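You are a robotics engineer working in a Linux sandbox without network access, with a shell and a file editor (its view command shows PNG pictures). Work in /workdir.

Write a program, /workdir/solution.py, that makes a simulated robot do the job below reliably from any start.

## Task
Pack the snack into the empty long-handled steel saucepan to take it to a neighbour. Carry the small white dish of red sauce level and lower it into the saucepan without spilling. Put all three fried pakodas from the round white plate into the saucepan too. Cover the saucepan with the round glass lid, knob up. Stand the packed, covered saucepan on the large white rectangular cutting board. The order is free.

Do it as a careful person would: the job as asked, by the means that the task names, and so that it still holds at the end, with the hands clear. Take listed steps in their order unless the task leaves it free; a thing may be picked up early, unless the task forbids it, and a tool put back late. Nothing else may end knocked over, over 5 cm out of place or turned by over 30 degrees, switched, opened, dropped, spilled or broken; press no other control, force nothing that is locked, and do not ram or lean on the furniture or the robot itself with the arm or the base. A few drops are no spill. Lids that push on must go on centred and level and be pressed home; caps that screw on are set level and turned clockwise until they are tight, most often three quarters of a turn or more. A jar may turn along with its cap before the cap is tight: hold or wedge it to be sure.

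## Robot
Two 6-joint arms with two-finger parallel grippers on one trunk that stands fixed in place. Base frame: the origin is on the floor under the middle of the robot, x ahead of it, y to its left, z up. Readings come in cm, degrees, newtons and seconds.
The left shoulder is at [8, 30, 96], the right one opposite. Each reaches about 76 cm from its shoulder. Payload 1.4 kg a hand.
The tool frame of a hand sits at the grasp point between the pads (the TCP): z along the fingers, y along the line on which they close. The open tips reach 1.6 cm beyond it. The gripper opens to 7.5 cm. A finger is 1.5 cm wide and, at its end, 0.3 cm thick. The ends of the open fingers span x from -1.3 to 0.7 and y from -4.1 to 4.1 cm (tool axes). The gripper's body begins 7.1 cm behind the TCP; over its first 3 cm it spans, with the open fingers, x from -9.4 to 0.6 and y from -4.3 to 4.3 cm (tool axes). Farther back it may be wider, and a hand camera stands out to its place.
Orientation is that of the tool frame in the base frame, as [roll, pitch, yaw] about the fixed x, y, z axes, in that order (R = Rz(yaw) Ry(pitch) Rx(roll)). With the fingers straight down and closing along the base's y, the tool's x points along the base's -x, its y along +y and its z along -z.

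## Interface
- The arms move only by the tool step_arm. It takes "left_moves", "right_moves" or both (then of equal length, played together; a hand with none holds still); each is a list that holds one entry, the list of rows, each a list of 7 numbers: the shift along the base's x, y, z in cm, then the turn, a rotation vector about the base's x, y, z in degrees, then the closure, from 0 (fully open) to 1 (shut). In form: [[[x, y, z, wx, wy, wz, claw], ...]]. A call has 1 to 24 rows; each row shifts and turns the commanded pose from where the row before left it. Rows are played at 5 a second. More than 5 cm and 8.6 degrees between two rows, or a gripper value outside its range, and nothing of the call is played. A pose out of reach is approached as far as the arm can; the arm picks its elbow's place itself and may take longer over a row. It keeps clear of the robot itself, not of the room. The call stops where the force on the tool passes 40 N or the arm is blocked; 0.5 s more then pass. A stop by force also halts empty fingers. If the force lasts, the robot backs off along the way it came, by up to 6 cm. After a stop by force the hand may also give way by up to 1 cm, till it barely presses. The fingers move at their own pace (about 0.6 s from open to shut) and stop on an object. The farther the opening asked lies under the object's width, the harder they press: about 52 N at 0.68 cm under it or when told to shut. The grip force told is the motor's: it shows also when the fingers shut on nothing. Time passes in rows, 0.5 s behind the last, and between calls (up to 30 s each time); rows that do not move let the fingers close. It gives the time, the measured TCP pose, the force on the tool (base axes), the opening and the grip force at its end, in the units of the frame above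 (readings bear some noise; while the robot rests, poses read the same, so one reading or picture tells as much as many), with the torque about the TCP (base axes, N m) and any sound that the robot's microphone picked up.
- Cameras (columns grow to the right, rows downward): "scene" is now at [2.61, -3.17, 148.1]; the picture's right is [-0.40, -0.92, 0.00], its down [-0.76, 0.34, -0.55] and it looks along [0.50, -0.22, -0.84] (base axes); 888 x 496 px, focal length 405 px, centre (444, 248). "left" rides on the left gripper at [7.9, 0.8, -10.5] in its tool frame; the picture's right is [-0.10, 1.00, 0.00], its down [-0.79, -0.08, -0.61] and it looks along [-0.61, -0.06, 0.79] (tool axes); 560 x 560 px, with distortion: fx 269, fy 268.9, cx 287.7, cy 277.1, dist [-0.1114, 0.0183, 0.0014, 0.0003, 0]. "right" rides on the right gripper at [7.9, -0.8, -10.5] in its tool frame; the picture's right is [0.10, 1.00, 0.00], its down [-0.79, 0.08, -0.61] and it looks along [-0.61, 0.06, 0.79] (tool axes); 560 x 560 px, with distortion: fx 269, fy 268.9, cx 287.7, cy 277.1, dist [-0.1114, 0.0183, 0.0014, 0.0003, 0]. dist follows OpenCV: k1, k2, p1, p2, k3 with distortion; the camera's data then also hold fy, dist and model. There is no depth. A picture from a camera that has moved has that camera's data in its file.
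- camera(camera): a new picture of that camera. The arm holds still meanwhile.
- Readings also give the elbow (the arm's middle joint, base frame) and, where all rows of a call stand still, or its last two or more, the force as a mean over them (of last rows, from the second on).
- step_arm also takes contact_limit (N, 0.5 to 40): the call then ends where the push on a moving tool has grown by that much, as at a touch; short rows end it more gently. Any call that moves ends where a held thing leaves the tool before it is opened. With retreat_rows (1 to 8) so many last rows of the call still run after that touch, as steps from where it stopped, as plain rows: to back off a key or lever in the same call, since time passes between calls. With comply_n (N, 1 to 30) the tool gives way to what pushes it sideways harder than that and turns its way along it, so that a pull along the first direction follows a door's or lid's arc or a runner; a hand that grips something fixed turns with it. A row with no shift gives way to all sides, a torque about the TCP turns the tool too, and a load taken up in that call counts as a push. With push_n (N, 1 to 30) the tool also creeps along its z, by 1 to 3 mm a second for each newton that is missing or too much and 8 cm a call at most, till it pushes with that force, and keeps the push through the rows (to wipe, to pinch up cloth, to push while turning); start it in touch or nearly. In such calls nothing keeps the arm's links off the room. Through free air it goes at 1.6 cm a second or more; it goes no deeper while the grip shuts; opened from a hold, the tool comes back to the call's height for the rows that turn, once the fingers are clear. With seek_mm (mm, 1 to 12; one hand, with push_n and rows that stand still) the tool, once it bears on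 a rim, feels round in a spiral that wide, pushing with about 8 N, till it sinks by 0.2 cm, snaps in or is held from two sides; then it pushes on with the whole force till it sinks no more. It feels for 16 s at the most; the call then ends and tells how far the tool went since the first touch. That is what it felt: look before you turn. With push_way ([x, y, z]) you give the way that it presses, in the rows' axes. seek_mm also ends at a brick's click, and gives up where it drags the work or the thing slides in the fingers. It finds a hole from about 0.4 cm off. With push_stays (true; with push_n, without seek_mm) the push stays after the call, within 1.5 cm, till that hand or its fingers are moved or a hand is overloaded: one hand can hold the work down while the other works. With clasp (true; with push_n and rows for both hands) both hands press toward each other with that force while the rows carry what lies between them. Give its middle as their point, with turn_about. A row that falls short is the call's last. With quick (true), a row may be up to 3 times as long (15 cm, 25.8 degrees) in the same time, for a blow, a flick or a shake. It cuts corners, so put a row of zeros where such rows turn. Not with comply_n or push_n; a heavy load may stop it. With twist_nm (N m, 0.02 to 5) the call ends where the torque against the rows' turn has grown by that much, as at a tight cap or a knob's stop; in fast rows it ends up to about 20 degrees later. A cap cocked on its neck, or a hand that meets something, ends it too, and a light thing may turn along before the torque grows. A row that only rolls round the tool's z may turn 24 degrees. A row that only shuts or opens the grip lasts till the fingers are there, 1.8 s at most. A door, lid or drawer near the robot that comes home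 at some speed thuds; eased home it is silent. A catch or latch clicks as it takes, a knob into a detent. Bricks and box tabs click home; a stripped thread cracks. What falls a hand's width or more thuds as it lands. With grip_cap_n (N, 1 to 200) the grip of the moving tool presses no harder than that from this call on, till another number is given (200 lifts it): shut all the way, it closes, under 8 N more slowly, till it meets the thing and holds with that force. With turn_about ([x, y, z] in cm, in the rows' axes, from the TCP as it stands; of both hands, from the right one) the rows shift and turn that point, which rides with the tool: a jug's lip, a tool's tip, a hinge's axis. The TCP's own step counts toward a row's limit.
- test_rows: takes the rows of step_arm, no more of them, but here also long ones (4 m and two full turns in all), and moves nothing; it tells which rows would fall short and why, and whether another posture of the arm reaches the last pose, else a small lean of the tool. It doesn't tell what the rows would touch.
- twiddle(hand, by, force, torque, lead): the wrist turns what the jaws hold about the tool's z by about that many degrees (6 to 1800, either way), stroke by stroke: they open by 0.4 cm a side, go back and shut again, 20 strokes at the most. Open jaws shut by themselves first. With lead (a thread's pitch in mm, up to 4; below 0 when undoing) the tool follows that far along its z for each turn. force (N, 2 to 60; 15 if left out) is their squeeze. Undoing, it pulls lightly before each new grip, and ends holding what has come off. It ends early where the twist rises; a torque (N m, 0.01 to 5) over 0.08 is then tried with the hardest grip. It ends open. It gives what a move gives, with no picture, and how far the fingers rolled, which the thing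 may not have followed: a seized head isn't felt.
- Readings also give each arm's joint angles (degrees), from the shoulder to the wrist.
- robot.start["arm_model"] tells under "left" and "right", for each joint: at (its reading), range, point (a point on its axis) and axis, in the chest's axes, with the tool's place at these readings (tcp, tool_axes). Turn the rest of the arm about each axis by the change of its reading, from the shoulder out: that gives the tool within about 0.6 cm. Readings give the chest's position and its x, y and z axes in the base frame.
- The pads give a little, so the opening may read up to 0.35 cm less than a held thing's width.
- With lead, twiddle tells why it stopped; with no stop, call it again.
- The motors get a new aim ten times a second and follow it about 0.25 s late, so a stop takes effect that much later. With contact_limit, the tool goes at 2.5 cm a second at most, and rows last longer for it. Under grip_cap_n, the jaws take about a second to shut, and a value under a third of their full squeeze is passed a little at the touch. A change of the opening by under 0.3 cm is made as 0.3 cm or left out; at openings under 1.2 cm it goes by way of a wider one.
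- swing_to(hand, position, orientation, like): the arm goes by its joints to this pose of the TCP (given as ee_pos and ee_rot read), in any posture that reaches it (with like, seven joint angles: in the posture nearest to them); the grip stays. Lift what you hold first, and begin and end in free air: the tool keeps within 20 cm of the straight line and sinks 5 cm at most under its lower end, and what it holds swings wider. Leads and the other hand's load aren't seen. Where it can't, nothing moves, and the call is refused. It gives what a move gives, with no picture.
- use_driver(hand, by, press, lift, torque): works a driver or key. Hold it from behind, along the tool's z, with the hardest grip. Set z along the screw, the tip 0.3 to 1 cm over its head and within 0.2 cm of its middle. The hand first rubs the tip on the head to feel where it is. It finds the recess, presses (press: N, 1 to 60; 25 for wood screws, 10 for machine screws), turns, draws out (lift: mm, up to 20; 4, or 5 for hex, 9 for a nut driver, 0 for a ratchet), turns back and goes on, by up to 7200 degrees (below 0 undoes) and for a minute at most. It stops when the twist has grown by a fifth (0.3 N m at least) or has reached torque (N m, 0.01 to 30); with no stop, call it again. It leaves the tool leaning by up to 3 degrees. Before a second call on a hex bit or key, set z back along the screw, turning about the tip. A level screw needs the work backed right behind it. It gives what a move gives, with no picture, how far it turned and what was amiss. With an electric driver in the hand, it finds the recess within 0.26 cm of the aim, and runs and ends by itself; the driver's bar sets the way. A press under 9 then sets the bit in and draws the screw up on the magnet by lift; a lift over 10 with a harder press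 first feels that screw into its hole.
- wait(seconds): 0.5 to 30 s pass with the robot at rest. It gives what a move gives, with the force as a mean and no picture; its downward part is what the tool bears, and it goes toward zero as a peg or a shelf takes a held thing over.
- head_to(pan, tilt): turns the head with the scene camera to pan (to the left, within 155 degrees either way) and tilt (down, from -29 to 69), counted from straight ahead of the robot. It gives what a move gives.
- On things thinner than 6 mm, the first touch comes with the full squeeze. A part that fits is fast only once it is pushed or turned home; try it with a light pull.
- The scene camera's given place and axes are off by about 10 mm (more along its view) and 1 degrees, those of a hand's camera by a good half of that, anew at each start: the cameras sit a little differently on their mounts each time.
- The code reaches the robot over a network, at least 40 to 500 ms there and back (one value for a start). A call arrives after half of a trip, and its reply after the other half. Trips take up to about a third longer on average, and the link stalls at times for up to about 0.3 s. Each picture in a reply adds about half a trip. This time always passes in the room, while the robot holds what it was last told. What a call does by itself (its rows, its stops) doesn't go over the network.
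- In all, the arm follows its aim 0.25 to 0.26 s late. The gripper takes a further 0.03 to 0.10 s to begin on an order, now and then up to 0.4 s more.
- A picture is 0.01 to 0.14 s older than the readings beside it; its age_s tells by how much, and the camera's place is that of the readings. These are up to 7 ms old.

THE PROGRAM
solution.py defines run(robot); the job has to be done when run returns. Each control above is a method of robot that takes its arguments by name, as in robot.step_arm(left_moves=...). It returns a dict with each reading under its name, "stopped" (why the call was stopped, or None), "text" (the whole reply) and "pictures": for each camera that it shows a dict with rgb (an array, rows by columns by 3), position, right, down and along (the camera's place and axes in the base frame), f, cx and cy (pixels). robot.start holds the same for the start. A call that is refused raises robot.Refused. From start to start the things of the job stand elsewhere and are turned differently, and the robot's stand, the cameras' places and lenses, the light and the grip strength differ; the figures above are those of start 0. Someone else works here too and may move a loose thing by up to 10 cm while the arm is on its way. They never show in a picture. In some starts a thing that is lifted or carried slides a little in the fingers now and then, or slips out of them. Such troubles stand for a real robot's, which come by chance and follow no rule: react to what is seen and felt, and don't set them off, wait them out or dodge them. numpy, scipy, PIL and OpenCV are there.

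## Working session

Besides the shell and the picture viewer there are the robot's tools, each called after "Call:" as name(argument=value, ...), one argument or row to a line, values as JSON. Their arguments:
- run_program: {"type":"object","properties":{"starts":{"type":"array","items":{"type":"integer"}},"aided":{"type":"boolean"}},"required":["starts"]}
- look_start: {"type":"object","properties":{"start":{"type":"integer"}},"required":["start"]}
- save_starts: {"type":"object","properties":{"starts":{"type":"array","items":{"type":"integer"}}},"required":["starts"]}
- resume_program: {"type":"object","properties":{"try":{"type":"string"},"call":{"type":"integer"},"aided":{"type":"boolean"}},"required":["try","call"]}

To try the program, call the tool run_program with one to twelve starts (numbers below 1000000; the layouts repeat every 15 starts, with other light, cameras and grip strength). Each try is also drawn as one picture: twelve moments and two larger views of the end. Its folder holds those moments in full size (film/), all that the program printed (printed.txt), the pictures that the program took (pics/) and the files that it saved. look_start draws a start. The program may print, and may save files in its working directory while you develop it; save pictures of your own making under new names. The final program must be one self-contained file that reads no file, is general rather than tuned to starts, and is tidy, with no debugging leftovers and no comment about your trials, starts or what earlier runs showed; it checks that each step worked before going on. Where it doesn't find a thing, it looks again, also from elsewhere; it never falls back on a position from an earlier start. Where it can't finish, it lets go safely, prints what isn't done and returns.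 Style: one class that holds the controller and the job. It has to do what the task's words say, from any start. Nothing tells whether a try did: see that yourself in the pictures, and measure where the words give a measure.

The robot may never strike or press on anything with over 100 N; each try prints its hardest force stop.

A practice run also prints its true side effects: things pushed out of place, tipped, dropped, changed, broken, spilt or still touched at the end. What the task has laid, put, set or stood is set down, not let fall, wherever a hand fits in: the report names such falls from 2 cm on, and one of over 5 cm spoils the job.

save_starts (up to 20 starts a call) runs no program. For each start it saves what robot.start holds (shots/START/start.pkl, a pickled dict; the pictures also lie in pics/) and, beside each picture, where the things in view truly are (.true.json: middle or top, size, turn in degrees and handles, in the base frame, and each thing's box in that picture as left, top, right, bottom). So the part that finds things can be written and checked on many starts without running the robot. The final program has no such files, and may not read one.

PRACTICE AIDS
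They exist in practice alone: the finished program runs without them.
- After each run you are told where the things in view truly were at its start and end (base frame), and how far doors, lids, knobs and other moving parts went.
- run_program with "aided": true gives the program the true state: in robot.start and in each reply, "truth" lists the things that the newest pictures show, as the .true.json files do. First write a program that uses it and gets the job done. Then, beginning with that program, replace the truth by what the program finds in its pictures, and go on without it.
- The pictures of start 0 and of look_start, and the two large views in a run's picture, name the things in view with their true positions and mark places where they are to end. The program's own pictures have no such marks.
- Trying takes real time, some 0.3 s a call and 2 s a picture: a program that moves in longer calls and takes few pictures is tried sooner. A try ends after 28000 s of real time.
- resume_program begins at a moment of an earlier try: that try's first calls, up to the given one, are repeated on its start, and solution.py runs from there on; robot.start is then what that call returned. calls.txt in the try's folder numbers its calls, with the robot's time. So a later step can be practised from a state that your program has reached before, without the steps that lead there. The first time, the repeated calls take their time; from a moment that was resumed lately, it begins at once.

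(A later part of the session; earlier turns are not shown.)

```bash
cd /workdir/dev; cat p1a_geom.py; cat p1c_pics.py
```

```text
"""Pack the sauce dish and the pakodas into the saucepan, stand it on the board and cover it.

Lengths are in cm and angles in radians unless a name or a comment says otherwise.
"""
from itertools import combinations
from types import SimpleNamespace

import cv2
import numpy as np
from scipy.ndimage import map_coordinates, maximum_filter
from scipy.optimize import least_squares
from scipy.spatial.transform import Rotation

HANDS = ("left", "right")
SIDE = {"left": 1, "right": -1}
JOINTS = [0, 1, 3, 4, 5, 6]
UP = np.array([0.0, 0.0, 1.0])
DOWNWARD = np.diag([-1.0, 1.0, -1.0])
DEG = np.pi / 180

# Radius of each round thing's rim and the rim's height over its foot.
RIMS = {"pan": (8.92, 9.55), "dish": (4.27, 2.95), "plate": (9.96, 1.9), "lid": (9.0, 1.0), "board": (23.0, 1.1)}
# The dish's outer wall: radius, and height from the rim.
DISH_WALL = np.array([[4.27, 0], [4.22, -0.35], [4.14, -0.7], [4.04, -1.0], [3.93, -1.25], [3.8, -1.5],
                      [3.5, -1.9], [3.15, -2.25], [2.8, -2.55], [2.2, -2.95]])
COUNTER_HEIGHT = 87.0
BOARD_SIZE = np.array([26.0, 38.0])
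PAN_INSIDE, PAN_FLOOR, HANDLE_END = 8.0, 0.35, 25.5
PLATE_FLOOR = 0.6
PAKODA_RADIUS, PAKODA_MIDDLE = 1.7, 1.25
PAKODA_IN_HAND = np.array([0.0, 0.0, 1.0])
KNOB_OVER_RIM, LID_ON_PAN = 4.1, 8.6

# How a wall is pinched: its radius at the fingertips, their depth under the rim, the depth at
# which the inner finger bears, the wall's outward lean, and the opening for the approach.
PINCHES = {"dish": SimpleNamespace(radius=3.9, depth=1.0, bearing=0.1, flare=10 * DEG, gap=2.2),
           "pan": SimpleNamespace(radius=8.1, depth=3.0, bearing=0.8, flare=11 * DEG, gap=4.0)}

# Sections through a finger: tool z, tool x of its slanted edge, and its thickness.
FINGER = np.array([[1.6, -0.9, 0.3], [0, -2.4, 0.65], [-1.8, -4.1, 1.3], [-2.8, -5.3, 1.7],
                   [-3.6, -6.6, 2.05], [-4.6, -9.4, 2.45], [-6.4, -9.4, 2.7]])
FINGERTIP = np.array([0.7, 0.0, 1.6])
# Corners of the left hand's fingers in the tool frame with the jaws shut, and the way each
# moves as they open: the two tips, the two outer heels and the end of the rack.
FINGER_CORNERS = np.array([[0.65, 0.17, 1.6], [0.65, -0.17, 1.6], [0.41, 2.53, -6.6],
                           [0.73, -2.39, -6.08], [0.64, -3.39, -6.36]])
FINGER_SIDES = np.array([1, -1, 1, -1, 1])

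# Layout of the estimated state: joint offsets, the head camera's error, the counter's height,
# the places of the things, and the part of a hand's pose error that is new in every picture.
STATE = {"left": np.arange(0, 6), "right": np.arange(6, 12), "scene": np.arange(12, 18),
         "counter": np.arange(18, 19), "pan": np.arange(19, 21), "dish": np.arange(21, 23),
         "plate": np.arange(23, 25), "lid": np.arange(25, 27), "play": np.arange(27, 33),
         "board": np.arange(33, 36)}
STATE_SIZE = 36
PLAY = np.array([0.15, 0.15, 0.2, 0.5 * DEG, 0.5 * DEG, 0.3 * DEG])


class Setback(Exception):
    """A step went wrong in a way that may be put right by looking again and repeating it."""


# ---------------------------------------------------------------------------- geometry

def grid(*ranges):
    return [part.ravel() for part in np.meshgrid(*ranges, indexing="ij")]


def degrees(first, last, step):
    return np.arange(first, last + step / 2, step) * DEG


def turn(vectors):
    """Rotation matrices of rotation vectors."""
    vectors = np.asarray(vectors, float)
    if vectors.ndim == 1:
        return cv2.Rodrigues(vectors)[0]
    return Rotation.from_rotvec(vectors.reshape(-1, 3)).as_matrix().reshape(vectors.shape + (3,))


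def turns(axes, *angles):
    """Rotation matrices of turns about these axes, each carried along by the turns before it."""
    angles = np.stack(np.broadcast_arrays(*angles), -1)
    return Rotation.from_euler(axes, angles.reshape(-1, 3)).as_matrix().reshape(angles.shape + (3,))


def turn_between(start, end):
    """Rotation vectors, in base axes, that take orientations to others."""
    change = end @ np.swapaxes(start, -1, -2)
    return Rotation.from_matrix(change.reshape(-1, 3, 3)).as_rotvec().reshape(change.shape[:-1])


def nearest_rotation(matrix):
    u, _, vt = np.linalg.svd(np.asarray(matrix, float))
    return u @ vt


def heading(angle):
    return np.stack([np.cos(angle), np.sin(angle), np.zeros(np.shape(angle))], -1)


def bearing(vector):
    return np.arctan2(vector[..., 1], vector[..., 0])


def wrap(angle):
    return (angle + np.pi) % (2 * np.pi) - np.pi


def flat(vector):
    return np.hypot(vector[..., 0], vector[..., 1])


def length(vector):
    return np.linalg.norm(vector, axis=-1)


def at_height(point, z):
    return np.array([point[0], point[1], z])


def placed(points, position, rot):
    """Points of a body at one pose or at many."""
    return position[..., None, :] + points @ np.swapaxes(rot, -1, -2)


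def leaning(azimuth, tilt, roll=0.0):
    """Tool orientation: fingers down, rolled about the vertical, then leaned toward an azimuth."""
    return turns("ZYZ", azimuth, -tilt, roll) @ DOWNWARD


def circle(radius, count=72):
    return radius * heading(np.linspace(0, 2 * np.pi, count, endpoint=False))


def pinch_pose(name, rim, azimuth, side, tilt):
    """The tool pose that pinches the left (side 1) or right (-1) wall of a vessel, with the
    fingers flat on the wall and leaning toward an azimuth."""
    pinch = PINCHES[name]
    rise, width = pinch.depth - pinch.bearing, FINGERTIP[0] - FINGER[0, 1]
    front = np.minimum(rise / np.tan(tilt),
                       width * np.cos(tilt) + (rise - width * np.sin(tilt)) * np.tan(43 * DEG - tilt))
    ahead = np.asarray((rise * np.tan(tilt) - front) / 2)[..., None] * heading(azimuth)
    rot = turns("ZXY", azimuth, -side * pinch.flare, -tilt) @ DOWNWARD
    return rim + pinch.radius * heading(azimuth + side * np.pi / 2) + ahead - pinch.depth * UP - rot @ FINGERTIP, rot


# ---------------------------------------------------------------------------- arms

def read_arm(model, chest):
    axes = np.array(model["axis"], float)[JOINTS]
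    axes /= length(axes)[:, None]
    points = np.array(model["point"])[JOINTS] + chest
    tcp, tool = np.array(model["tcp"]) + chest, nearest_rotation(np.array(model["tool_axes"]).T)
    wrist = points[5] + axes[5] * ((points[4] - points[5]) @ axes[5])
    return SimpleNamespace(at=np.array(model["at"])[JOINTS] * DEG, limits=np.array(model["range"])[JOINTS] * DEG,
                           points=points, axes=axes, tcp=tcp, tool=tool, wrist=(tcp - wrist) @ tool,
                           links=length(np.diff([*points[1:4], wrist], axis=0)))


def forward(arm, joints):
    """Tool position, tool orientation and Jacobian at these joint angles."""
    rot, shift, axes, points = np.eye(3), np.zeros(3), [], []
    for axis, point, angle in zip(arm.axes, arm.points, joints - arm.at):
        axes.append(rot @ axis)
        points.append(rot @ point + shift)
        rot = rot @ turn(axis * angle)
        shift = points[-1] - rot @ point
    tcp = rot @ arm.tcp + shift
    return tcp, rot @ arm.tool, np.hstack([np.cross(axes, tcp - np.array(points)), axes]).T


def inverse(arm, position, rot, joints):
    """Joint angles nearest to a tool pose, and by how much they miss it."""
    scale = np.array([1, 1, 1, 20, 20, 20.0])
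    for _ in range(40):
        tcp, tool, jacobian = forward(arm, joints)
        miss = scale * np.r_[position - tcp, turn_between(tool, rot)]
        if length(miss) < 0.01:
            break
        jacobian = jacobian * scale[:, None]
        step = np.linalg.solve(jacobian.T @ jacobian + np.eye(6), jacobian.T @ miss)
        moved = np.clip(joints + step * min(1, 0.5 / np.abs(step).max()), *arm.limits.T)
        if np.abs(moved - joints).max() < 1e-4:
            break
        joints = moved
    return joints, length(miss)


def posture(arm, position, rot):
    """For tool poses: the distance from shoulder to wrist, and the wrist's pitch, yaw and roll."""
    upper, fore, short = arm.links
    wrist = position - rot @ arm.wrist - arm.points[0]
    out = heading(bearing(wrist))
    along = rot[..., 2]
    lean = np.arctan2((along * out).sum(-1), -along[..., 2])
    shoulder = arm.points[1] - arm.points[0]
    ahead = flat(wrist) - flat(shoulder) - short * np.sin(lean)
    above = wrist[..., 2] - shoulder[2] + short * np.cos(lean)
    span = np.hypot(ahead, above)
    slope = np.arctan2(above, ahead) - np.arccos(np.clip((fore ** 2 + span ** 2 - upper ** 2) / (2 * fore * span), -1, 1))
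    across = out * np.cos(lean)[..., None] + UP * np.sin(lean)[..., None]
    return (span, slope - lean, np.arcsin(np.clip(np.cross(out, along)[..., 2], -1, 1)),
            np.arccos(np.clip(-(rot[..., 0] * across).sum(-1), -1, 1)))


def reach_to_spare(arm, offsets, position, rot):
    """How far tool poses lie inside the range in which the arm moves steadily, with the elbow
    well bent and the wrist off its stops; 5 degrees at the wrist count as a centimetre."""
    upper, fore, _ = arm.links
    span, pitch, yaw, roll = posture(arm, position, rot)
    known_span, known_pitch = posture(arm, arm.tcp, arm.tool)[:2]
    known_bend = np.arccos((known_span ** 2 - upper ** 2 - fore ** 2) / (2 * upper * fore))
    least_bend = max(known_bend - arm.at[2] + offsets[2] + 37 * DEG, 16 * DEG)
    longest = np.sqrt(upper ** 2 + fore ** 2 + 2 * upper * fore * np.cos(least_bend))
    pitch = pitch - known_pitch + arm.at[3] - offsets[3]
    wrist = np.min([arm.limits[3, 1] - np.abs(pitch), 75 * DEG - np.abs(yaw), arm.limits[5, 1] - 3 * DEG - roll], axis=0)
    return np.min([longest - span, span - 24, wrist / (5 * DEG) - 1], axis=0)


# ---------------------------------------------------------------------------- clearance

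def spaced(first, last, spacing):
    return np.linspace(first, last, int(np.ceil(abs(last - first) / spacing)) + 1)


def hand_points(gap, mount, spacing):
    """Points on the outside of the fingers, the gripper's body and its camera, in the tool frame."""
    points = []
    for z in np.r_[spaced(1.6, -4.6, spacing), -6.4]:
        edge, thick = (np.interp(-z, -FINGER[:, 0], FINGER[:, k]) for k in (1, 2))
        for x in spaced(FINGERTIP[0], edge, spacing):
            y = gap / 2 + (thick if z < -4.5 else np.interp(x, [edge, edge / 2], [min(thick, 0.6), thick]))
            points += [[x, y, z], [x, -y, z]]
    points += [[x, y, -7.1] for x in spaced(-9.4, 0.6, spacing) for y in (-4.3, 4.3)]
    points += [[x, y, z] for x, z in ((-9.4, -6.4), (0.6, -7.1), (-1.3, -16)) for y in spaced(-4.3, 4.3, spacing)]
    points += [[x, 0, -11.5] for x in spaced(-1, 7, spacing)]
    camera = np.stack(grid([-1.3, 0, 1.3], [-1.3, 1.3], [0, -1.3, -2.6]), 1) @ mount.axes + mount.position
    return np.vstack([points, camera])


def upright(middle, radius, top, hollow=-np.inf, end=None):
    """An obstacle that stands on the counter: a disc, a ring, or a bar from its middle to an end."""
    return SimpleNamespace(middle=middle[:2], radius=radius, top=top, hollow=hollow,
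                           run=None if end is None else (end - middle)[:2])


def clearance(points, obstacles):
    """The least distance of a body's points from the obstacles; negative where they overlap."""
    least = np.full(points.shape[:-2], np.inf)
    for thing in obstacles:
        away = points[..., :2] - thing.middle
        if thing.run is not None:
            away = away - np.clip(away @ thing.run / (thing.run @ thing.run), 0, 1)[..., None] * thing.run
        radial = np.sqrt(away[..., 0] ** 2 + away[..., 1] ** 2)
        aside, over = np.maximum(thing.hollow - radial, radial - thing.radius), points[..., 2] - thing.top
        distance = np.where((aside > 0) & (over > 0), np.sqrt(aside ** 2 + over ** 2), np.maximum(aside, over))
        least = np.minimum(least, distance.min(axis=-1))
    return least


# ---------------------------------------------------------------------------- pictures

def read_picture(picture):
    grey = cv2.GaussianBlur(picture["rgb"].astype(np.float32).mean(axis=2), (0, 0), 0.8)
    return SimpleNamespace(rgb=picture["rgb"], grey=grey, hidden=np.zeros(grey.shape, bool),
                           position=np.array(picture["position"], float),
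                           axes=nearest_rotation([picture[k] for k in ("right", "down", "along")]),
                           focal=np.array([picture["f"], picture.get("fy", picture["f"])], float),
                           centre=np.array([picture["cx"], picture["cy"]], float),
                           lens=np.array(picture.get("dist", np.zeros(5)), float))


def to_pixels(view, points):
    """Pixels of points given in the camera's own axes."""
    depth = np.maximum(points[..., 2], 1e-2)
    x, y = points[..., 0] / depth, points[..., 1] / depth
    k1, k2, p1, p2, k3 = view.lens
    r2 = np.minimum(x * x + y * y, 4.0)
    gain = 1 + r2 * (k1 + r2 * (k2 + r2 * k3))
    return view.centre + view.focal * np.stack([x * gain + 2 * p1 * x * y + p2 * (r2 + 2 * x * x),
                                                y * gain + 2 * p2 * x * y + p1 * (r2 + 2 * y * y)], -1)


def project(view, points):
    return to_pixels(view, (points - view.position) @ view.axes.T)


def visible(view, pixels):
    size = np.array(view.grey.shape[::-1])
    index = np.clip(pixels, 0, size - 1).round().astype(int)
    inside = ((pixels > 2) & (pixels < size - 3)).all(axis=-1)
    return inside & ~view.hidden[index[..., 1], index[..., 0]]


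def sample(image, pixels):
    return map_coordinates(image, [pixels[..., 1], pixels[..., 0]], order=1, mode="nearest")


def plan_view(view, middle, half, cell):
    """The picture as seen from straight above, on the level plane through a point."""
    steps = np.arange(-half, half + cell / 2, cell)
    points = middle + np.stack(np.meshgrid(steps, steps, [0.0], indexing="ij"), -1)[:, :, 0]
    pixels = project(view, points)
    rgb = cv2.remap(view.rgb, np.clip(pixels, -9, 2000).astype(np.float32), None, cv2.INTER_LINEAR,
                    borderMode=cv2.BORDER_REPLICATE).astype(np.float32)
    return SimpleNamespace(points=points, rgb=rgb, grey=rgb.mean(axis=2), cell=cell,
                           seen=visible(view, pixels))


def outline_response(plan, outline):
    """How well a bright shape with this anticlockwise outline fits at each cell of a plan view."""
    smooth = cv2.GaussianBlur(plan.grey, (0, 0), 0.35 / plan.cell)
    slope = np.array(np.gradient(smooth, plan.cell))
    slope *= plan.seen / (np.hypot(*slope) + 25)
    tangent = np.roll(outline, -1, axis=0) - np.roll(outline, 1, axis=0)
    inward = np.stack([-tangent[:, 1], tangent[:, 0]]) / flat(tangent)
    cells = np.round(outline[:, :2] / plan.cell).astype(int)
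    half = np.abs(cells).max()
    response = 0
    for part, weight in zip(slope, inward):
        kernel = np.zeros((2 * half + 1, 2 * half + 1), np.float32)
        np.add.at(kernel, tuple((cells + half).T), weight / len(outline))
        response = response + cv2.filter2D(part, -1, kernel, borderType=cv2.BORDER_CONSTANT)
    return response


def peaks(plan, response, count):
    """The places of a response's highest local maxima."""
    top = (response == maximum_filter(response, int(2 / plan.cell))) & (response > 0.08)
    return plan.points[top][np.argsort(-response[top])[:count]]


def find_edges(view, pixels, span):
    """For each point of an outline: its outward normal, the offset of the nearby edge from bright
    to dark along it, whether that edge is clear, and whether the place is in view."""
    tangent = np.roll(pixels, -1, axis=0) - np.roll(pixels, 1, axis=0)
    normal = np.stack([-tangent[:, 1], tangent[:, 0]], 1) / (flat(tangent)[:, None] + 1e-9)
    offsets = np.arange(-span, span + 0.01, 0.5)
    line = pixels[:, None] + offsets[:, None] * normal[:, None]
    step = sample(view.grey, line - 0.75 * normal[:, None]) - sample(view.grey, line + 0.75 * normal[:, None])
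    best = (step * (1 - 0.3 * (offsets / span) ** 2)).argmax(axis=1)
    inner = np.clip(best, 1, len(offsets) - 2)
    before, at, after = (step[np.arange(len(pixels)), inner + k] for k in (-1, 0, 1))
    offset = offsets[inner] + 0.25 * np.clip((before - after) / (before - 2 * at + after - 1e-9), -2, 2)
    in_view = visible(view, line).all(axis=1)
    return normal, offset, in_view & (at > 5) & (best == inner), in_view


def fit_outline(view, outline, guess, mean, cov, free, spans=(12, 8, 5, 3, 3)):
    """Fit the free values of a state with a Gaussian prior, so that outline(state), a closed row
    of points in camera axes, lies on the picture's edges."""
    state = guess.copy()
    for span in spans:
        pixels = to_pixels(view, outline(state))
        normal, offset, clear, in_view = find_edges(view, pixels, span)
        slopes = np.zeros((len(pixels), len(state)))
        for k in free:
            nudged = state.copy()
            nudged[k] += 1e-4
            slopes[:, k] = ((to_pixels(view, outline(nudged)) - pixels) * normal).sum(axis=1) / 1e-4
        rest, prior = offset, np.linalg.inv(cov)
        for scale in (span / 2, span / 3, span / 4, span / 5):
            weight = clear / (1 + (rest / scale) ** 2) ** 2 / max(1.0, span / 3) ** 2
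            information = prior + slopes.T @ (weight[:, None] * slopes)
            step = np.linalg.solve(information, slopes.T @ (weight * offset) + prior @ (mean - state))
            rest = offset - slopes @ step
        state = state + step
    on_edge = clear & (np.abs(rest) < 1.2)
    return SimpleNamespace(state=state, cov=np.linalg.inv(information), support=on_edge.mean(),
                           match=on_edge.sum() / max(in_view.sum(), 1))


def redness(rgb):
    return (rgb[..., 0] - np.maximum(rgb[..., 1], rgb[..., 2])) / (rgb[..., 0] + 20.0)


def yellowness(rgb):
    return (np.minimum(rgb[..., 0], rgb[..., 1]) - rgb[..., 2]) / (rgb[..., 1] + 20.0)


def looks_like(view, name, rim):
    """Whether what lies inside a rim at this place looks like the thing of that name."""
    radius = RIMS[name][0]

    def inside(image, *shares):
        pixels = project(view, rim + np.vstack([circle(radius * share, 36) for share in shares]))
        pixels = pixels[visible(view, pixels)]
        return sample(image, pixels) if len(pixels) > 10 else np.array([np.nan])

    if name == "dish":
        return np.percentile(inside(redness(view.rgb.astype(np.float32)), 0.2, 0.4, 0.6), 60) > 0.3
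    white = np.percentile(view.grey, 98)
    low, middle = np.percentile(inside(view.grey, 0.45, 0.6, 0.75, 0.82), [20, 50]) / white
    if name == "lid":
        return middle < 0.7 * np.median(inside(view.grey, 0.94)) / white
    if name == "plate":
        return low > 0.62
    return low < 0.7 and middle > 0.3


def gripper_outline(view):
    """The dark gripper against a bright background: its mask and its contour."""
    large = cv2.resize(view.rgb.max(axis=2).astype(np.float32), None, fx=4, fy=4, interpolation=cv2.INTER_CUBIC)
    dark = cv2.morphologyEx((large < 100).astype(np.uint8), cv2.MORPH_OPEN, np.ones((7, 7)))
    labels = cv2.connectedComponents(dark)[1]
    body = (labels == labels[int(0.9 * len(labels)), labels.shape[1] // 2]).astype(np.uint8)
    contour = max(cv2.findContours(body, cv2.RETR_EXTERNAL, cv2.CHAIN_APPROX_NONE)[0], key=len)
    return body[2::4, 2::4], contour[:, 0] / 4 - 0.375


def fit_mount(view, side, gap, position, axes):
    """The hand camera's true place and axes in the tool frame, from the corners of the fingers."""
    corners = (FINGER_CORNERS + np.outer(FINGER_SIDES, [0, gap / 2, 0])) * [1, side, 1]
    ways = np.array([[0, -1], [0, -1], [1, 0], [-1, 0], [-0.7, -0.7]]) * [side, 1]
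    contour = gripper_outline(view)[1]

    def expected(x):
        return to_pixels(view, (corners - position - x[:3] @ axes) @ (turn(x[3:]) @ axes).T)

    x = np.zeros(6)
    for windows in ([45, 45, 70, 70, 0], [12, 12, 20, 20, 14]):
        found, weight = expected(x), np.zeros((5, 1))
        for k, window in enumerate(windows):
            near = contour[flat(contour - found[k]) < window]
            if len(near):
                reach = near @ ways[k]
                found[k], weight[k] = near[reach > reach.max() - 0.6].mean(axis=0), 2 if k < 2 else 1
        fit = least_squares(lambda x: np.r_[(weight * (expected(x) - found)).ravel(),
                                            x / [0.35, 0.35, 0.8, 0.007, 0.007, 0.007]], x, loss="soft_l1")
        x = fit.x
    good = weight.all() and np.sort(np.abs(fit.fun[:10]))[-3] < 1.5
    return SimpleNamespace(position=position + x[:3] @ axes, axes=turn(x[3:]) @ axes, good=good)


class Unfinished(Exception):
    """A step of the job could not be done."""
```

```bash
cd /workdir/dev; cat p2_core.py; cat p3_move.py; cat devtail.py; cat mk.sh
```

```text
class SnackPacker:
    """The controller of both arms and the job that they do."""

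    def __init__(self, robot):
        self.robot = robot
        self.reading = robot.start
        chest = np.array(robot.start["chest position"], float)
        self.arm = {hand: read_arm(robot.start["arm_model"][hand], chest) for hand in HANDS}
        self.claw = dict.fromkeys(HANDS, 0.0)
        self.mount = {}
        self.base = dict.fromkeys(RIMS, 0.0)
        self.state = np.zeros(33)
        self.state[STATE["counter"]] = COUNTER_HEIGHT
        self.cov = np.eye(33)
        self.forget("scene", [0.8, 0.8, 1.5, DEG, DEG, DEG])
        self.forget("counter", 0.5)
        for name in RIMS:
            self.forget(name, 30.0)
        for hand in HANDS:
            arm = self.arm[hand]
            working = inverse(arm, arm.points[1] + [46, 0, 0], leaning(0, 25 * DEG), arm.at)[0]
            shift = forward(arm, working)[2][:3] / 0.5
            self.cov[np.ix_(STATE[hand], STATE[hand])] = np.linalg.inv(np.eye(6) / (3.5 * DEG) ** 2 + shift.T @ shift)

    # ------------------------------------------------------------------------ estimates

    def forget(self, name, spread):
        """Make a part of the state as uncertain as given, and independent of the rest."""
        index = STATE[name]
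        self.cov[index, :] = self.cov[:, index] = 0
        self.cov[index, index] = np.square(spread)

    @property
    def counter(self):
        return self.state[STATE["counter"]][0]

    def rim(self, name, state=None):
        """The middle of a round thing's rim."""
        state = self.state if state is None else state
        return np.r_[state[STATE[name]], state[STATE["counter"]] + self.base[name] + RIMS[name][1]]

    def joints(self, hand):
        return np.array(self.reading[hand + "_joint angles"])[JOINTS] * DEG

    def read_pose(self, hand):
        return (np.array(self.reading[hand + "_ee_pos"], float),
                Rotation.from_euler("xyz", self.reading[hand + "_ee_rot"], degrees=True).as_matrix())

    def exact_joints(self, hand):
        """The joint readings, refined by the finer reading of the tool's pose."""
        return inverse(self.arm[hand], *self.read_pose(hand), self.joints(hand))[0]

    def pose(self, hand):
        """The tool's true pose as far as it is known."""
        return forward(self.arm[hand], self.exact_joints(hand) + self.state[STATE[hand]])[:2]

    def in_reach(self, points):
        return np.min([flat(points - arm.points[1]) for arm in self.arm.values()], axis=0) < 72

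    def gap(self, hand):
        return self.reading[hand + "_finger_gap"]

    # ------------------------------------------------------------------------ seeing

    def picture(self, camera):
        view = read_picture(self.robot.camera(camera=camera)["pictures"][camera])
        view.camera, view.given = camera, (view.position, view.axes)
        if camera in self.mount:
            view.joints = self.exact_joints(camera)
            view.hidden = self.gripper_mask(camera)
        if camera in self.mount or camera == "scene":
            self.forget("play", PLAY)
            self.state[STATE["play"]] = 0
            view.position, view.axes = self.camera_pose(view, self.state)
        return view

    def camera_pose(self, view, state):
        error = state[STATE[view.camera]]
        if view.camera == "scene":
            position, axes = view.given
            return position + error[:3] @ axes, turn(error[3:]) @ axes
        tcp, tool, _ = forward(self.arm[view.camera], view.joints + error)
        play, mount = state[STATE["play"]], self.mount[view.camera]
        tool = turn(play[3:]) @ tool
        return tcp + play[:3] + tool @ mount.position, mount.axes @ tool.T

    def gripper_mask(self, hand):
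        """The pixels that the hand's own gripper hides at its present opening."""
        masks = self.mount[hand].masks
        nearest = min(masks, key=lambda gap: abs(gap - self.gap(hand)))
        width = 5 + 2 * int(12 * abs(nearest - self.gap(hand)))
        return cv2.dilate(masks[nearest], np.ones((5, width))) > 0

    def calibrate_mount(self, hand):
        """Fit the hand camera's mount to a picture of the open fingers; tell whether it fits well."""
        view = self.picture(hand)
        tcp, tool = self.read_pose(hand)
        position, axes = view.given
        mount = fit_mount(view, SIDE[hand], self.gap(hand), (position - tcp) @ tool, axes @ tool)
        mount.masks = {self.gap(hand): gripper_outline(view)[0]}
        self.mount[hand] = mount
        return mount.good

    def sight(self, view, name, near=None, within=13.0):
        """Find a round thing in a picture and update all estimates with it.

        Gives the middle of its rim as it lies relative to that camera, or None if it isn't seen.
        """
        radius = RIMS[name][0]
        middle = self.rim(name) if near is None else at_height(near, self.rim(name)[2])
        plan = plan_view(view, middle, within + radius + 2, 0.25)
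        response = np.max([outline_response(plan, circle(radius * scale, 144))
                           for scale in (0.92, 0.96, 1.0, 1.04, 1.08)], axis=0)
        response[(flat(plan.points - middle) > within) | ~self.in_reach(plan.points)] = 0
        places = [place for place in peaks(plan, response, 40) if looks_like(view, name, place)]
        index = STATE[name]
        free = np.r_[STATE[view.camera], STATE["counter"], index, STATE["play"][:6 * (view.camera in HANDS)]]

        def outline(state):
            position, axes = self.camera_pose(view, state)
            eye = position - self.rim(name, state)
            return (silhouette(name, eye) - eye) @ axes.T

        loose = self.cov.copy()
        loose[index, :] = loose[:, index] = 0
        loose[index, index] = 100.0
        fits = []
        for place in places[:4]:
            guess = self.state.copy()
            guess[index] = place[:2]
            spans = (6, 4, 3, 2) if view.camera == "scene" else (12, 8, 5, 3, 3)
            fits.append(fit_outline(view, outline, guess, guess, loose, free, spans))
        fits = [fit for fit in fits if fit.support > 0.33 and fit.match > 0.5]
        if not fits:
            return None
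        fit = max(fits, key=lambda fit: fit.support)
        jump = fit.state[index] - self.state[index]
        spread = (fit.cov + self.cov)[np.ix_(index, index)]
        if flat(jump) < 3 and jump @ np.linalg.solve(spread, jump) < 6:
            self.cov[index, index] += 0.1 ** 2
            fit = fit_outline(view, outline, fit.state, self.state, self.cov, free, (3, 3))
        self.state, self.cov = fit.state, fit.cov
        view.fit = fit
        view.position, view.axes = self.camera_pose(view, self.state)
        return self.as_felt(view, self.rim(name))

    def as_felt(self, view, point):
        """Where to send the tool for a point seen in a picture: the hand's play is taken out."""
        if view.camera == "scene":
            return point
        state = self.state.copy()
        state[STATE["play"]] = 0
        position, axes = self.camera_pose(view, state)
        return position + (view.axes @ (point - view.position)) @ axes

    # ------------------------------------------------------------------------ moving

    def play(self, rows, **options):
        """Play each hand's rows together; tell why they were stopped, if they were."""
        count = max(len(part) for part in rows.values())
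        rows = {hand: [[*map(float, row), self.claw[hand]] for row in list(part) + [np.zeros(6)] * (count - len(part))]
                for hand, part in rows.items()}
        for first in range(0, count, 24):
            moves = {hand + "_moves": [part[first:first + 24]] for hand, part in rows.items()}
            self.reading = self.robot.step_arm(**moves, **options)
            if self.reading["stopped"]:
                break
        return self.reading["stopped"]

    def solve(self, hand, position, rot):
        """The joint readings that put the tool truly at a pose, and by how much they miss it."""
        arm, offset = self.arm[hand], self.state[STATE[hand]]
        away = position - arm.points[0]
        seed = np.array([arm.axes[0, 2] * bearing(away), 0.4, 1.2, 0.8, np.pi / 2, 0.0])
        shifted = SimpleNamespace(**{**vars(arm), "at": arm.at - offset})
        return inverse(shifted, position, rot, seed)

    def reachable(self, hand, position, rot, margin=4 * DEG):
        """Whether the arm takes a pose with its joints off their stops and its elbow bent."""
        joints, miss = self.solve(hand, position, rot)
        low, high = self.arm[hand].limits.T
        return miss < 0.1 and joints[2] > 24 * DEG and ((joints > low + margin) & (joints < high - margin)).all()

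    def rows_to(self, hand, position, rot, pace, straight):
        """Rows that ease the tool to a pose, along a line or evenly in all joints."""
        arm, start = self.arm[hand], self.exact_joints(hand)
        end, miss = self.solve(hand, position, rot)
        if miss > 1.5:
            raise Unfinished(f"the {hand} hand can't reach {np.round(position).tolist()}")
        (here, now, _), (there, then, _) = forward(arm, start), forward(arm, end)
        twist = turn_between(now, then)

        def steps(shares):
            poses = [(here + share * (there - here), turn(share * twist) @ now) if straight
                     else forward(arm, start + share * (end - start))[:2] for share in shares]
            return np.array([[*(b[0] - a[0]), *turn_between(a[1], b[1]) / DEG] for a, b in zip(poses, poses[1:])])

        coarse = steps(np.linspace(0, 1, 9))
        count = 8 * max(np.linalg.norm(coarse[:, :3], axis=1).max() / pace,
                        np.linalg.norm(coarse[:, 3:], axis=1).max() / min(2.5 * pace, 7.5))
        speeds = np.ones(1) if count < 1 else np.r_[0.25, 0.6, np.ones(int(np.ceil(count))), 0.6, 0.25]
        return list(steps(np.r_[0, np.cumsum(speeds)] / speeds.sum()))

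    def move(self, hand, position, rot=None, pace=2.5, straight=True, within=None, **options):
        """Move the tool to a pose; with a tolerance, correct what the soft joints leave over."""
        rot = self.pose(hand)[1] if rot is None else rot
        for _ in range(4):
            stopped = self.play({hand: self.rows_to(hand, position, rot, pace, straight) + [np.zeros(6)]}, **options)
            tcp, tool = self.pose(hand)
            miss = max(np.linalg.norm(position - tcp), 0.25 * np.linalg.norm(turn_between(tool, rot)) / DEG)
            if stopped or within is None or miss < within:
                break
        return stopped

    def move_both(self, poses, straight=False):
        return self.play({hand: self.rows_to(hand, *pose, 4.0, straight) + [np.zeros(6)]
                          for hand, pose in poses.items()})

    def set_gap(self, hand, gap, force=None):
        """Open or close the jaws to a width, pressing no harder than a force."""
        self.claw[hand] = float(np.clip(1 - gap / 7.5, 0, 1))
        options = {} if force is None else {"grip_cap_n": force}
        self.play({hand: [np.zeros(6)] * 3}, **options)
        return self.gap(hand)

    def park_pose(self, hand):
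        side = SIDE[hand]
        return np.array([20.0, side * 54.0, self.counter + 21]), leaning(side * 60 * DEG, 25 * DEG)

    # ------------------------------------------------------------------------ getting ready

    def prepare(self):
        """Raise the hands, fit each hand camera's mount against the bright wall, and clear the view."""
        lifted = {hand: (at_height(self.pose(hand)[0], self.counter + 15), self.pose(hand)[1]) for hand in HANDS}
        self.move_both(lifted, straight=True)
        waiting = HANDS
        for azimuth, tilt in ((0, 105), (0, 120), (25, 110), (-15, 95)):
            self.move_both({hand: (np.array([40.0, SIDE[hand] * 32.0, self.counter + 32]),
                                   leaning(SIDE[hand] * azimuth * DEG, tilt * DEG)) for hand in waiting})
            waiting = [hand for hand in waiting if not self.calibrate_mount(hand)]
            if not waiting:
                break
        for gap in (4.5, 2.5, 0.4):
            self.claw = dict.fromkeys(HANDS, 1 - gap / 7.5)
            self.play({hand: [np.zeros(6)] * 3 for hand in HANDS})
            for hand in HANDS:
                self.mount[hand].masks[self.gap(hand)] = gripper_outline(self.picture(hand))[0]
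        self.claw = dict.fromkeys(HANDS, 0.0)
        self.move_both({hand: self.park_pose(hand) for hand in HANDS})
        self.reading = self.robot.head_to(pan=-8, tilt=52)


import pickle,builtins,traceback
np.set_printoptions(precision=2,suppress=True,linewidth=200)
_out=open('out.txt','w')
def print(*a): builtins.print(*a,file=_out,flush=True)
class Spy:
    def __init__(s,robot):
        s.robot=robot;s.start=robot.start;s.Refused=robot.Refused;s.log=[];s.last=robot.start;s.tag='';s.truth={};s.calls=0;s.owner=None;s.note(robot.start)
    def note(s,r):
        fresh={}
        for t in r.get('truth') or []: fresh.setdefault(t['name'],[]).append(t)
        s.truth.update(fresh);s.fresh=fresh
    def __getattr__(s,name):
        def call(**kw):
            r=getattr(s.robot,name)(**kw);s.calls+=1;s.note(r)
            if name=='camera':
                c=kw['camera'];o=s.owner
                s.log.append(dict(tag=s.tag,call=s.calls,cam=c,pic=r['pictures'][c],read={k:v for k,v in s.last.items() if k not in('pictures','truth')},truth=r.get('truth'),state=o.state.copy(),cov=o.cov.copy(),base=dict(o.base)))
            elif 'time_s' in r:
                s.last=r
                for l in r['text'].split('\n'):
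                    if 'reach' in l or 'sound' in l or 'hear' in l: print('   !',s.calls,l)
                if r['stopped']: print('   STOP',s.calls,r['stopped'])
            return r
        return call
class Dev(SnackPacker):
    def __init__(s,robot):
        s.spy=Spy(robot);s.spy.owner=s;SnackPacker.__init__(s,s.spy)
    def tag(s,t): s.spy.tag=t
    def say(s,h,t=''):
        r=s.reading;print(f'[{s.spy.calls} {r["time_s"]}s]',t,h,s.pose(h)[0],'gap',r[h+'_finger_gap'],'grip',r[h+'_grasp_force'],'F',r.get(h+'_mean force',r[h+'_contact_force']),'M',r[h+'_moment'])
    def tell(s,*names):
        for n in names:
            for t in s.spy.truth.get(n,[]):
                c=np.array(t['centre'])
                if n=='saucepan': c=c-8.3*heading(t['yaw']*DEG)
                print('      truth',n,c,'yaw',t['yaw'],'tilt',t['tilt'],t['foot_top_z'],'' if n in s.spy.fresh else '(old)')
    def snap(s,cam,t=''):
        s.tag(t);return s.picture(cam)
    def save(s):
        pickle.dump(dict(start=s.spy.start,log=s.spy.log,mount=s.mount,end={k:v for k,v in vars(s).items() if k not in('robot','spy')}),open('log.pkl','wb'))
def run(robot):
    b=Dev(robot)
    try: main(b)
    except Exception: print(traceback.format_exc());builtins.print('EXC')
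    finally: b.save()
def survey(b):
    b.tag('wall');b.prepare();v=b.snap('scene','survey')
    for n in ('plate','lid','pan','dish'): print(n,b.sight(v,n,[52,-10],60))
def azim(b,h,p): return bearing(p-b.arm[h].points[0])
def pinch(rim,radius,az,s,theta,phi,depth,ahead=0.3):
    rot=turn(UP*az)@turn([-s*phi,0,0])@leaning(0,theta)
    point=rim+radius*heading(az+s*np.pi/2)-UP*depth-ahead*heading(az)
    return point-rot@[0.7,0,1.6],rot
def tr(b,n):
    t=b.spy.truth[n][0];c=np.array(t['centre'])
    if n=='saucepan': c=c-8.3*heading(t['yaw']*DEG)
    return c
#!/bin/bash
cd /workdir/dev; cat p[0-9]*.py devtail.py "$@" > ../solution.py
```

```bash
cd /workdir/dev; grep -n "def silhouette" -A32 old_p1_geom.txt; cat off.py; cat view.py; cat e7.py; cat e5.py; cat t1.py
```

```text
89:def silhouette(name, eye):
90-    """A round thing's outline seen from a point, both relative to the middle of its rim."""
91-    if name != "dish":
92-        return circle(RIMS[name][0])
93-    outward = circle(1.0)
94-    level = np.arctan2(DISH_WALL[:, 0] - (outward @ eye)[:, None], eye[2] - DISH_WALL[:, 1]).argmax(axis=1)
95-    return outward * DISH_WALL[level, :1] + UP * DISH_WALL[level, 1:]
96-
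97-
98-def read_arm(model, chest):
99-    axes = np.array(model["axis"], float)[JOINTS]
100-    return SimpleNamespace(at=np.array(model["at"])[JOINTS] * DEG,
101-                           limits=np.array(model["range"])[JOINTS] * DEG,
102-                           points=np.array(model["point"])[JOINTS] + chest,
103-                           axes=axes / np.linalg.norm(axes, axis=1)[:, None],
104-                           tcp=np.array(model["tcp"]) + chest,
105-                           tool=nearest_rotation(np.array(model["tool_axes"]).T))
106-
107-
108-def forward(arm, joints):
109-    """Tool position, tool orientation and Jacobian at these joint angles."""
110-    rot, shift, axes, points = np.eye(3), np.zeros(3), [], []
111-    for axis, point, angle in zip(arm.axes, arm.points, joints - arm.at):
112-        axes.append(rot @ axis)
113-        points.append(rot @ point + shift)
114-        rot = rot @ turn(axis * angle)
115-        shift = points[-1] - rot @ point
116-    tcp = rot @ arm.tcp + shift
117-    return tcp, rot @ arm.tool, np.hstack([np.cross(axes, tcp - np.array(points)), axes]).T
118-
119-
120-def inverse(arm, position, rot, joints):
121-    """Joint angles nearest to a tool pose, and by how much they miss it."""
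import view as V,glob,os,sys
_src=''.join(open(f'/workdir/dev/{f}').read() for f in sorted(os.listdir('/workdir/dev')) if f[0]=='p' and f[1].isdigit() and f.endswith('.py'))
exec(_src)
np.set_printoptions(precision=2,suppress=True,linewidth=200)
class Fake:
    def camera(s,camera): return {'pictures':{camera:s.pic}}
def at(D,i):
    r=Fake();r.start=D['start'];b=SnackPacker(r);b.mount=D['mount'];e=D['log'][i]
    b.reading=e['read'];b.state=e['state'].copy();b.cov=e['cov'].copy();b.base=dict(e['base']);r.pic=e['pic']
    for k,v in e.get('extra',{}).items(): setattr(b,k,v)
    return b,b.picture(e['cam'])
def truth(D,i,n): return [t for t in D['log'][i]['truth'] or [] if t['name']==n]
def draw(v,curves,S=1,im=None):
    im=cv2.resize(v.rgb,None,fx=S,fy=S,interpolation=cv2.INTER_CUBIC) if im is None else im
    for c,col in zip(curves,[(0,255,0),(255,0,255),(0,255,255),(255,255,0)]*9):
        for p in c: cv2.circle(im,tuple(int(x) for x in np.clip((p+.5)*S,-999,9999)),1,col,-1)
    return im if v.camera=='scene' else np.ascontiguousarray(im[::-1,::-1])
def rect(c,s,z):
    P=np.array([[-1,-1],[1,-1],[1,1],[-1,1],[-1,-1]])*np.array(s)/2+c
    return np.vstack([np.c_[np.linspace(a,b,40)[3:-3],np.full(34,z)] for a,b in zip(P,P[1:])])
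def true_pose(b,v,T,spans=(25,20,12,8,5,3,3)):
    h=v.camera;c=np.array(T['dip dish'][:2]+[89.95])
    B=rect(T['plastic board'][:2],[26,38],88.1);B[68:,2]=87.1
    shapes=[circle(9.96,144)+(T['side plate'][:2]+[88.9]),B,c+silhouette('dish',v.position-c)]
    x=np.zeros(6)
    def px(x,s): return to_pixels(v,(s-v.position-x[:3])@(v.axes@turn(x[3:]).T).T)
    for span in spans:
        obs=[]
        for s in shapes:
            p=px(x,s);n,o,cl,_=find_edges(v,p,span);obs.append((p+n*o[:,None],n,cl))
        f=least_squares(lambda x:np.r_[np.concatenate([(((px(x,s)-t)*n).sum(1))[cl] for s,(t,n,cl) in zip(shapes,obs)]),x/[1,1,1,.05,.05,.05]],x,loss='cauchy',f_scale=span/5);x=f.x
    m=b.mount[h];axes=v.axes@turn(x[3:]).T;tool=axes.T@m.axes;tcp=v.position+x[:3]-tool@m.position
    return tcp,tool,np.median(np.abs(f.fun)),[px(x,s) for s in shapes]
import pickle,sys,glob,numpy as np,cv2
from PIL import Image
def folder(n):
    n=str(n).split(':')
    return glob.glob(f'/workdir/runs/{int(n[0]):03d}_'+('start'+n[1] if len(n)>1 else '*'))[0]
def load(n):
    return pickle.load(open(folder(n)+'/log.pkl','rb'))
def sheet(ims,cols,path,scale=1):
    h=max(i.shape[0] for i in ims);w=max(i.shape[1] for i in ims)
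    rows=(len(ims)+cols-1)//cols
    W=np.zeros((rows*h,cols*w,3),np.uint8)
    for k,i in enumerate(ims): W[(k//cols)*h:(k//cols)*h+i.shape[0],(k%cols)*w:(k%cols)*w+i.shape[1]]=i
    if scale!=1: W=cv2.resize(W,None,fx=scale,fy=scale,interpolation=cv2.INTER_AREA if scale<1 else cv2.INTER_CUBIC)
    Image.fromarray(W).save(path)
def label(im,t):
    im=im.copy(); cv2.putText(im,t,(4,16),0,0.55,(0,0,0),3);cv2.putText(im,t,(4,16),0,0.55,(0,255,0),1); return im
def up(e):
    im=e['pic']['rgb']
    return im if e['cam']=='scene' else np.ascontiguousarray(im[::-1,::-1])
if __name__=='__main__':
    L=load(sys.argv[1])['log']
    if len(sys.argv)==2:
        print([(i,e['cam'][0],e['tag']) for i,e in enumerate(L)])
    else:
        idx=eval(sys.argv[2]); cols=int(sys.argv[3]) if len(sys.argv)>3 else 3
        sheet([label(up(L[i]),f"{i} {L[i]['cam']} {L[i]['tag']}") for i in idx],cols,'/workdir/pics/v.png',float(sys.argv[4]) if len(sys.argv)>4 else 1)
def main(b):
    L,R='left','right';survey(b)
    h=R;c=b.rim('pan');az=azim(b,h,c)
    b.move(h,c+[0,0,10]-6*heading(az),leaning(az,35*DEG),straight=False,pace=4)
    print(b.sight(b.snap(h,'pan far'),'pan'));b.tell('saucepan')
    for th,phi,d in ((50,10,3),(60,5,2.5),(25,10,3.5)):
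        c=b.rim('pan');az=azim(b,h,c)-10*DEG
        p,rot=pinch(c,8.1,az,-1,th*DEG,phi*DEG,d,0)
        b.set_gap(h,4.5,60)
        b.move(h,p+[0,0,d+3],rot,within=.3)
        c=b.sight(b.snap(h,'pan near'),'pan');print('---',th,phi,d,'seen',c);b.tell('saucepan')
        if c is None: c=b.rim('pan')
        p,rot=pinch(c,8.1,az,-1,th*DEG,phi*DEG,d,0)
        b.move(h,p,rot,pace=1,within=.2);b.say(h,'at')
        b.set_gap(h,0);b.set_gap(h,0);b.say(h,'shut');b.tell('saucepan')
        p,r2=b.pose(h)
        b.move(h,p+[0,0,3],rot,pace=.6,within=.4);b.snap(h,f'up {th} {phi} {d}');b.say(h,'up');b.tell('saucepan');print('rot err',turn_between(rot,b.pose(h)[1])/DEG)
        b.move(h,p,rot,pace=.6,within=.4);b.say(h,'down');b.set_gap(h,4.5);b.move(h,p+[0,0,d+3],rot,pace=1)
    b.snap('scene');b.tell('saucepan');pan=tr(b,'saucepan')
    # lid
    b.set_gap(h,6.5);c=b.rim('lid');az=azim(b,h,c)
    b.move(h,at_height(c,102)-6*heading(az),leaning(az,35*DEG),straight=False,pace=4)
    c=b.sight(b.snap(h,'lid far'),'lid');print(c);b.tell('saucepan lid')
    rot=leaning(az,55*DEG);b.move(h,at_height(c,96)-7*heading(az),rot,within=.4)
    c2=b.sight(b.snap(h,'lid near'),'lid');print(c2);c=c if c2 is None else c2
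    p=c+[0,0,4.0];b.move(h,p,rot,pace=1,within=.2);b.snap(h,'lid at');b.set_gap(h,0);b.say(h,'lid');b.tell('saucepan lid')
    p,_=b.pose(h)
    b.move(h,p+[0,0,13],rot,within=.4);b.snap(h,'lid up');b.say(h,'lid up');b.tell('saucepan lid')
    az=azim(b,h,pan);rot=leaning(az,55*DEG)
    b.move(h,at_height(pan,p[2]+12),rot,within=.3);b.snap(h,'lid over');b.snap('scene','lid over');b.tell('saucepan lid','saucepan')
    for dz in (10.5,9.5,8.8,8.2):
        b.move(h,at_height(pan,p[2]+dz),rot,pace=.5);b.say(h,f'lid {dz}');b.tell('saucepan lid')
    b.set_gap(h,6.5);b.snap(h,'lid on');b.tell('saucepan lid','saucepan')
    b.move(h,at_height(pan,p[2]+15)-4*heading(az),rot);b.snap('scene','lid on');b.snap(h,'lid on')
    # handle
    b.set_gap(h,4.5)
    for th,zt,r in ((20,-2.0,13.5),(20,-.5,12.5)):
        c=tr(b,'saucepan');hd=b.spy.truth['saucepan'][0]['yaw']*DEG
        rot=leaning(hd-np.pi,th*DEG);p=at_height(c+r*heading(hd),95.5)-rot@[-1.5,0,zt]
        b.move(h,at_height(p,103),rot,within=.3);b.snap(h,'handle');b.move(h,p,rot,within=.3);b.set_gap(h,0);b.say(h,'handle');b.tell('saucepan')
        b.move(h,p+[0,0,3],rot,pace=.6,within=.4);b.snap(h,'handle up');b.snap('scene','up');b.say(h,'up');b.tell('saucepan','saucepan lid');print('rot err',turn_between(rot,b.pose(h)[1])/DEG)
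        b.robot.wait(seconds=5);b.tell('saucepan')
        b.move(h,p,rot,pace=.6,within=.4);b.set_gap(h,4.5);b.move(h,at_height(p,103),rot)
def main(b):
    L,R='left','right';survey(b)
    # dish
    h=L;c=b.rim('dish');az=azim(b,h,c)
    b.move(h,c+[0,0,12]-8*heading(az),leaning(az,35*DEG),straight=False,pace=4)
    print(b.sight(b.snap(h,'dish far'),'dish'));b.tell('dip dish')
    for th,phi,d,F in ((35,12,1.0,60),(35,5,1.0,60),(35,20,1.0,60),(35,12,1.3,60),(35,12,0.7,60),(35,12,1.0,15)):
        c=b.rim('dish');az=azim(b,h,c)+20*DEG
        p,rot=pinch(c,3.9,az,1,th*DEG,phi*DEG,d)
        b.set_gap(h,2.5)
        b.move(h,p+[0,0,4],rot,within=.3)
        c=b.sight(b.snap(h,'dish near'),'dish');print('---',th,phi,d,F,'seen',c);b.tell('dip dish')
        p,rot=pinch(c,3.9,az,1,th*DEG,phi*DEG,d)
        b.move(h,p,rot,pace=1,within=.15);b.say(h,'at');b.snap(h,'at')
        b.set_gap(h,0,F);b.set_gap(h,0);b.say(h,'shut');b.tell('dip dish')
        p,r2=b.pose(h)
        b.move(h,p+[0,0,2.5],rot,pace=.6,within=.4);b.snap(h,f'up {th} {phi} {d}');b.say(h,'up');b.tell('dip dish');print('rot err',turn_between(rot,b.pose(h)[1])/DEG)
        b.move(h,p,rot,pace=.6);b.say(h,'down');b.set_gap(h,2.5);b.move(h,p+[0,0,4],rot,pace=1)
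    b.move(h,p+[0,0,12]-10*heading(az),leaning(az,35*DEG));b.move(h,*b.park_pose(h),straight=False,pace=4)
    # pan
    h=R;c=b.rim('pan');az=azim(b,h,c)
    b.move(h,c+[0,0,10]-6*heading(az),leaning(az,30*DEG),straight=False,pace=4)
    print(b.sight(b.snap(h,'pan far'),'pan'));b.tell('saucepan')
    for th,phi,d in ((50,10,3),(50,0,3),(50,10,2),(25,10,3.5),(60,10,2.5)):
        c=b.rim('pan');az=azim(b,h,c)-10*DEG
        p,rot=pinch(c,8.1,az,-1,th*DEG,phi*DEG,d,0)
        b.set_gap(h,4.5,60)
        b.move(h,p+[0,0,d+2],rot,within=.3)
        c=b.sight(b.snap(h,'pan near'),'pan');print('---',th,phi,d,'seen',c);b.tell('saucepan')
        if c is None: c=b.rim('pan')
        p,rot=pinch(c,8.1,az,-1,th*DEG,phi*DEG,d,0)
        b.move(h,p,rot,pace=1,within=.2);b.say(h,'at')
        b.set_gap(h,0);b.set_gap(h,0);b.say(h,'shut');b.tell('saucepan')
        p,r2=b.pose(h)
        b.move(h,p+[0,0,3],rot,pace=.6,within=.4);b.snap(h,f'up {th} {phi} {d}');b.snap('scene','up');b.say(h,'up');b.tell('saucepan');print('rot err',turn_between(rot,b.pose(h)[1])/DEG)
        b.move(h,p,rot,pace=.6,within=.4);b.say(h,'down');b.set_gap(h,4.5);b.move(h,p+[0,0,d+2],rot,pace=1)
    # handle
    b.set_gap(h,4.5)
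    c=tr(b,'saucepan');hd=b.spy.truth['saucepan'][0]['yaw']*DEG
    p=at_height(c+12.5*heading(hd),95.3);rot=leaning(hd-np.pi,25*DEG)
    b.move(h,p+[0,0,7],rot,within=.3);b.snap(h,'handle');b.move(h,p,rot,within=.3);b.set_gap(h,0);b.say(h,'handle');b.tell('saucepan')
    b.move(h,p+[0,0,3],rot,pace=.6,within=.4);b.snap(h,'handle up');b.snap('scene','up');b.say(h,'up');b.tell('saucepan')
    b.move(h,p,rot,pace=.6,within=.4);b.set_gap(h,7.5);b.move(h,p+[0,0,7],rot)
exec(open('p1a_geom.py').read())
import pickle
s=pickle.load(open('../shots/0/start.pkl','rb'));rng=np.random.default_rng(0)
np.set_printoptions(precision=2,suppress=True,linewidth=200)
for h in HANDS:
    a=read_arm(s['arm_model'][h],np.array(s['chest position']));print(a.links,a.wrist)
    for k in range(6):
        q=np.array([0,30,55,50,90,0])*DEG+rng.uniform(-1,1,6)*np.array([40,30,35,45,50,120])*DEG
        p,R,_=forward(a,q);print(q/DEG,np.array(posture(a,p,R))/[1,DEG,DEG,DEG],reach_to_spare(a,np.zeros(6),p,R))
```

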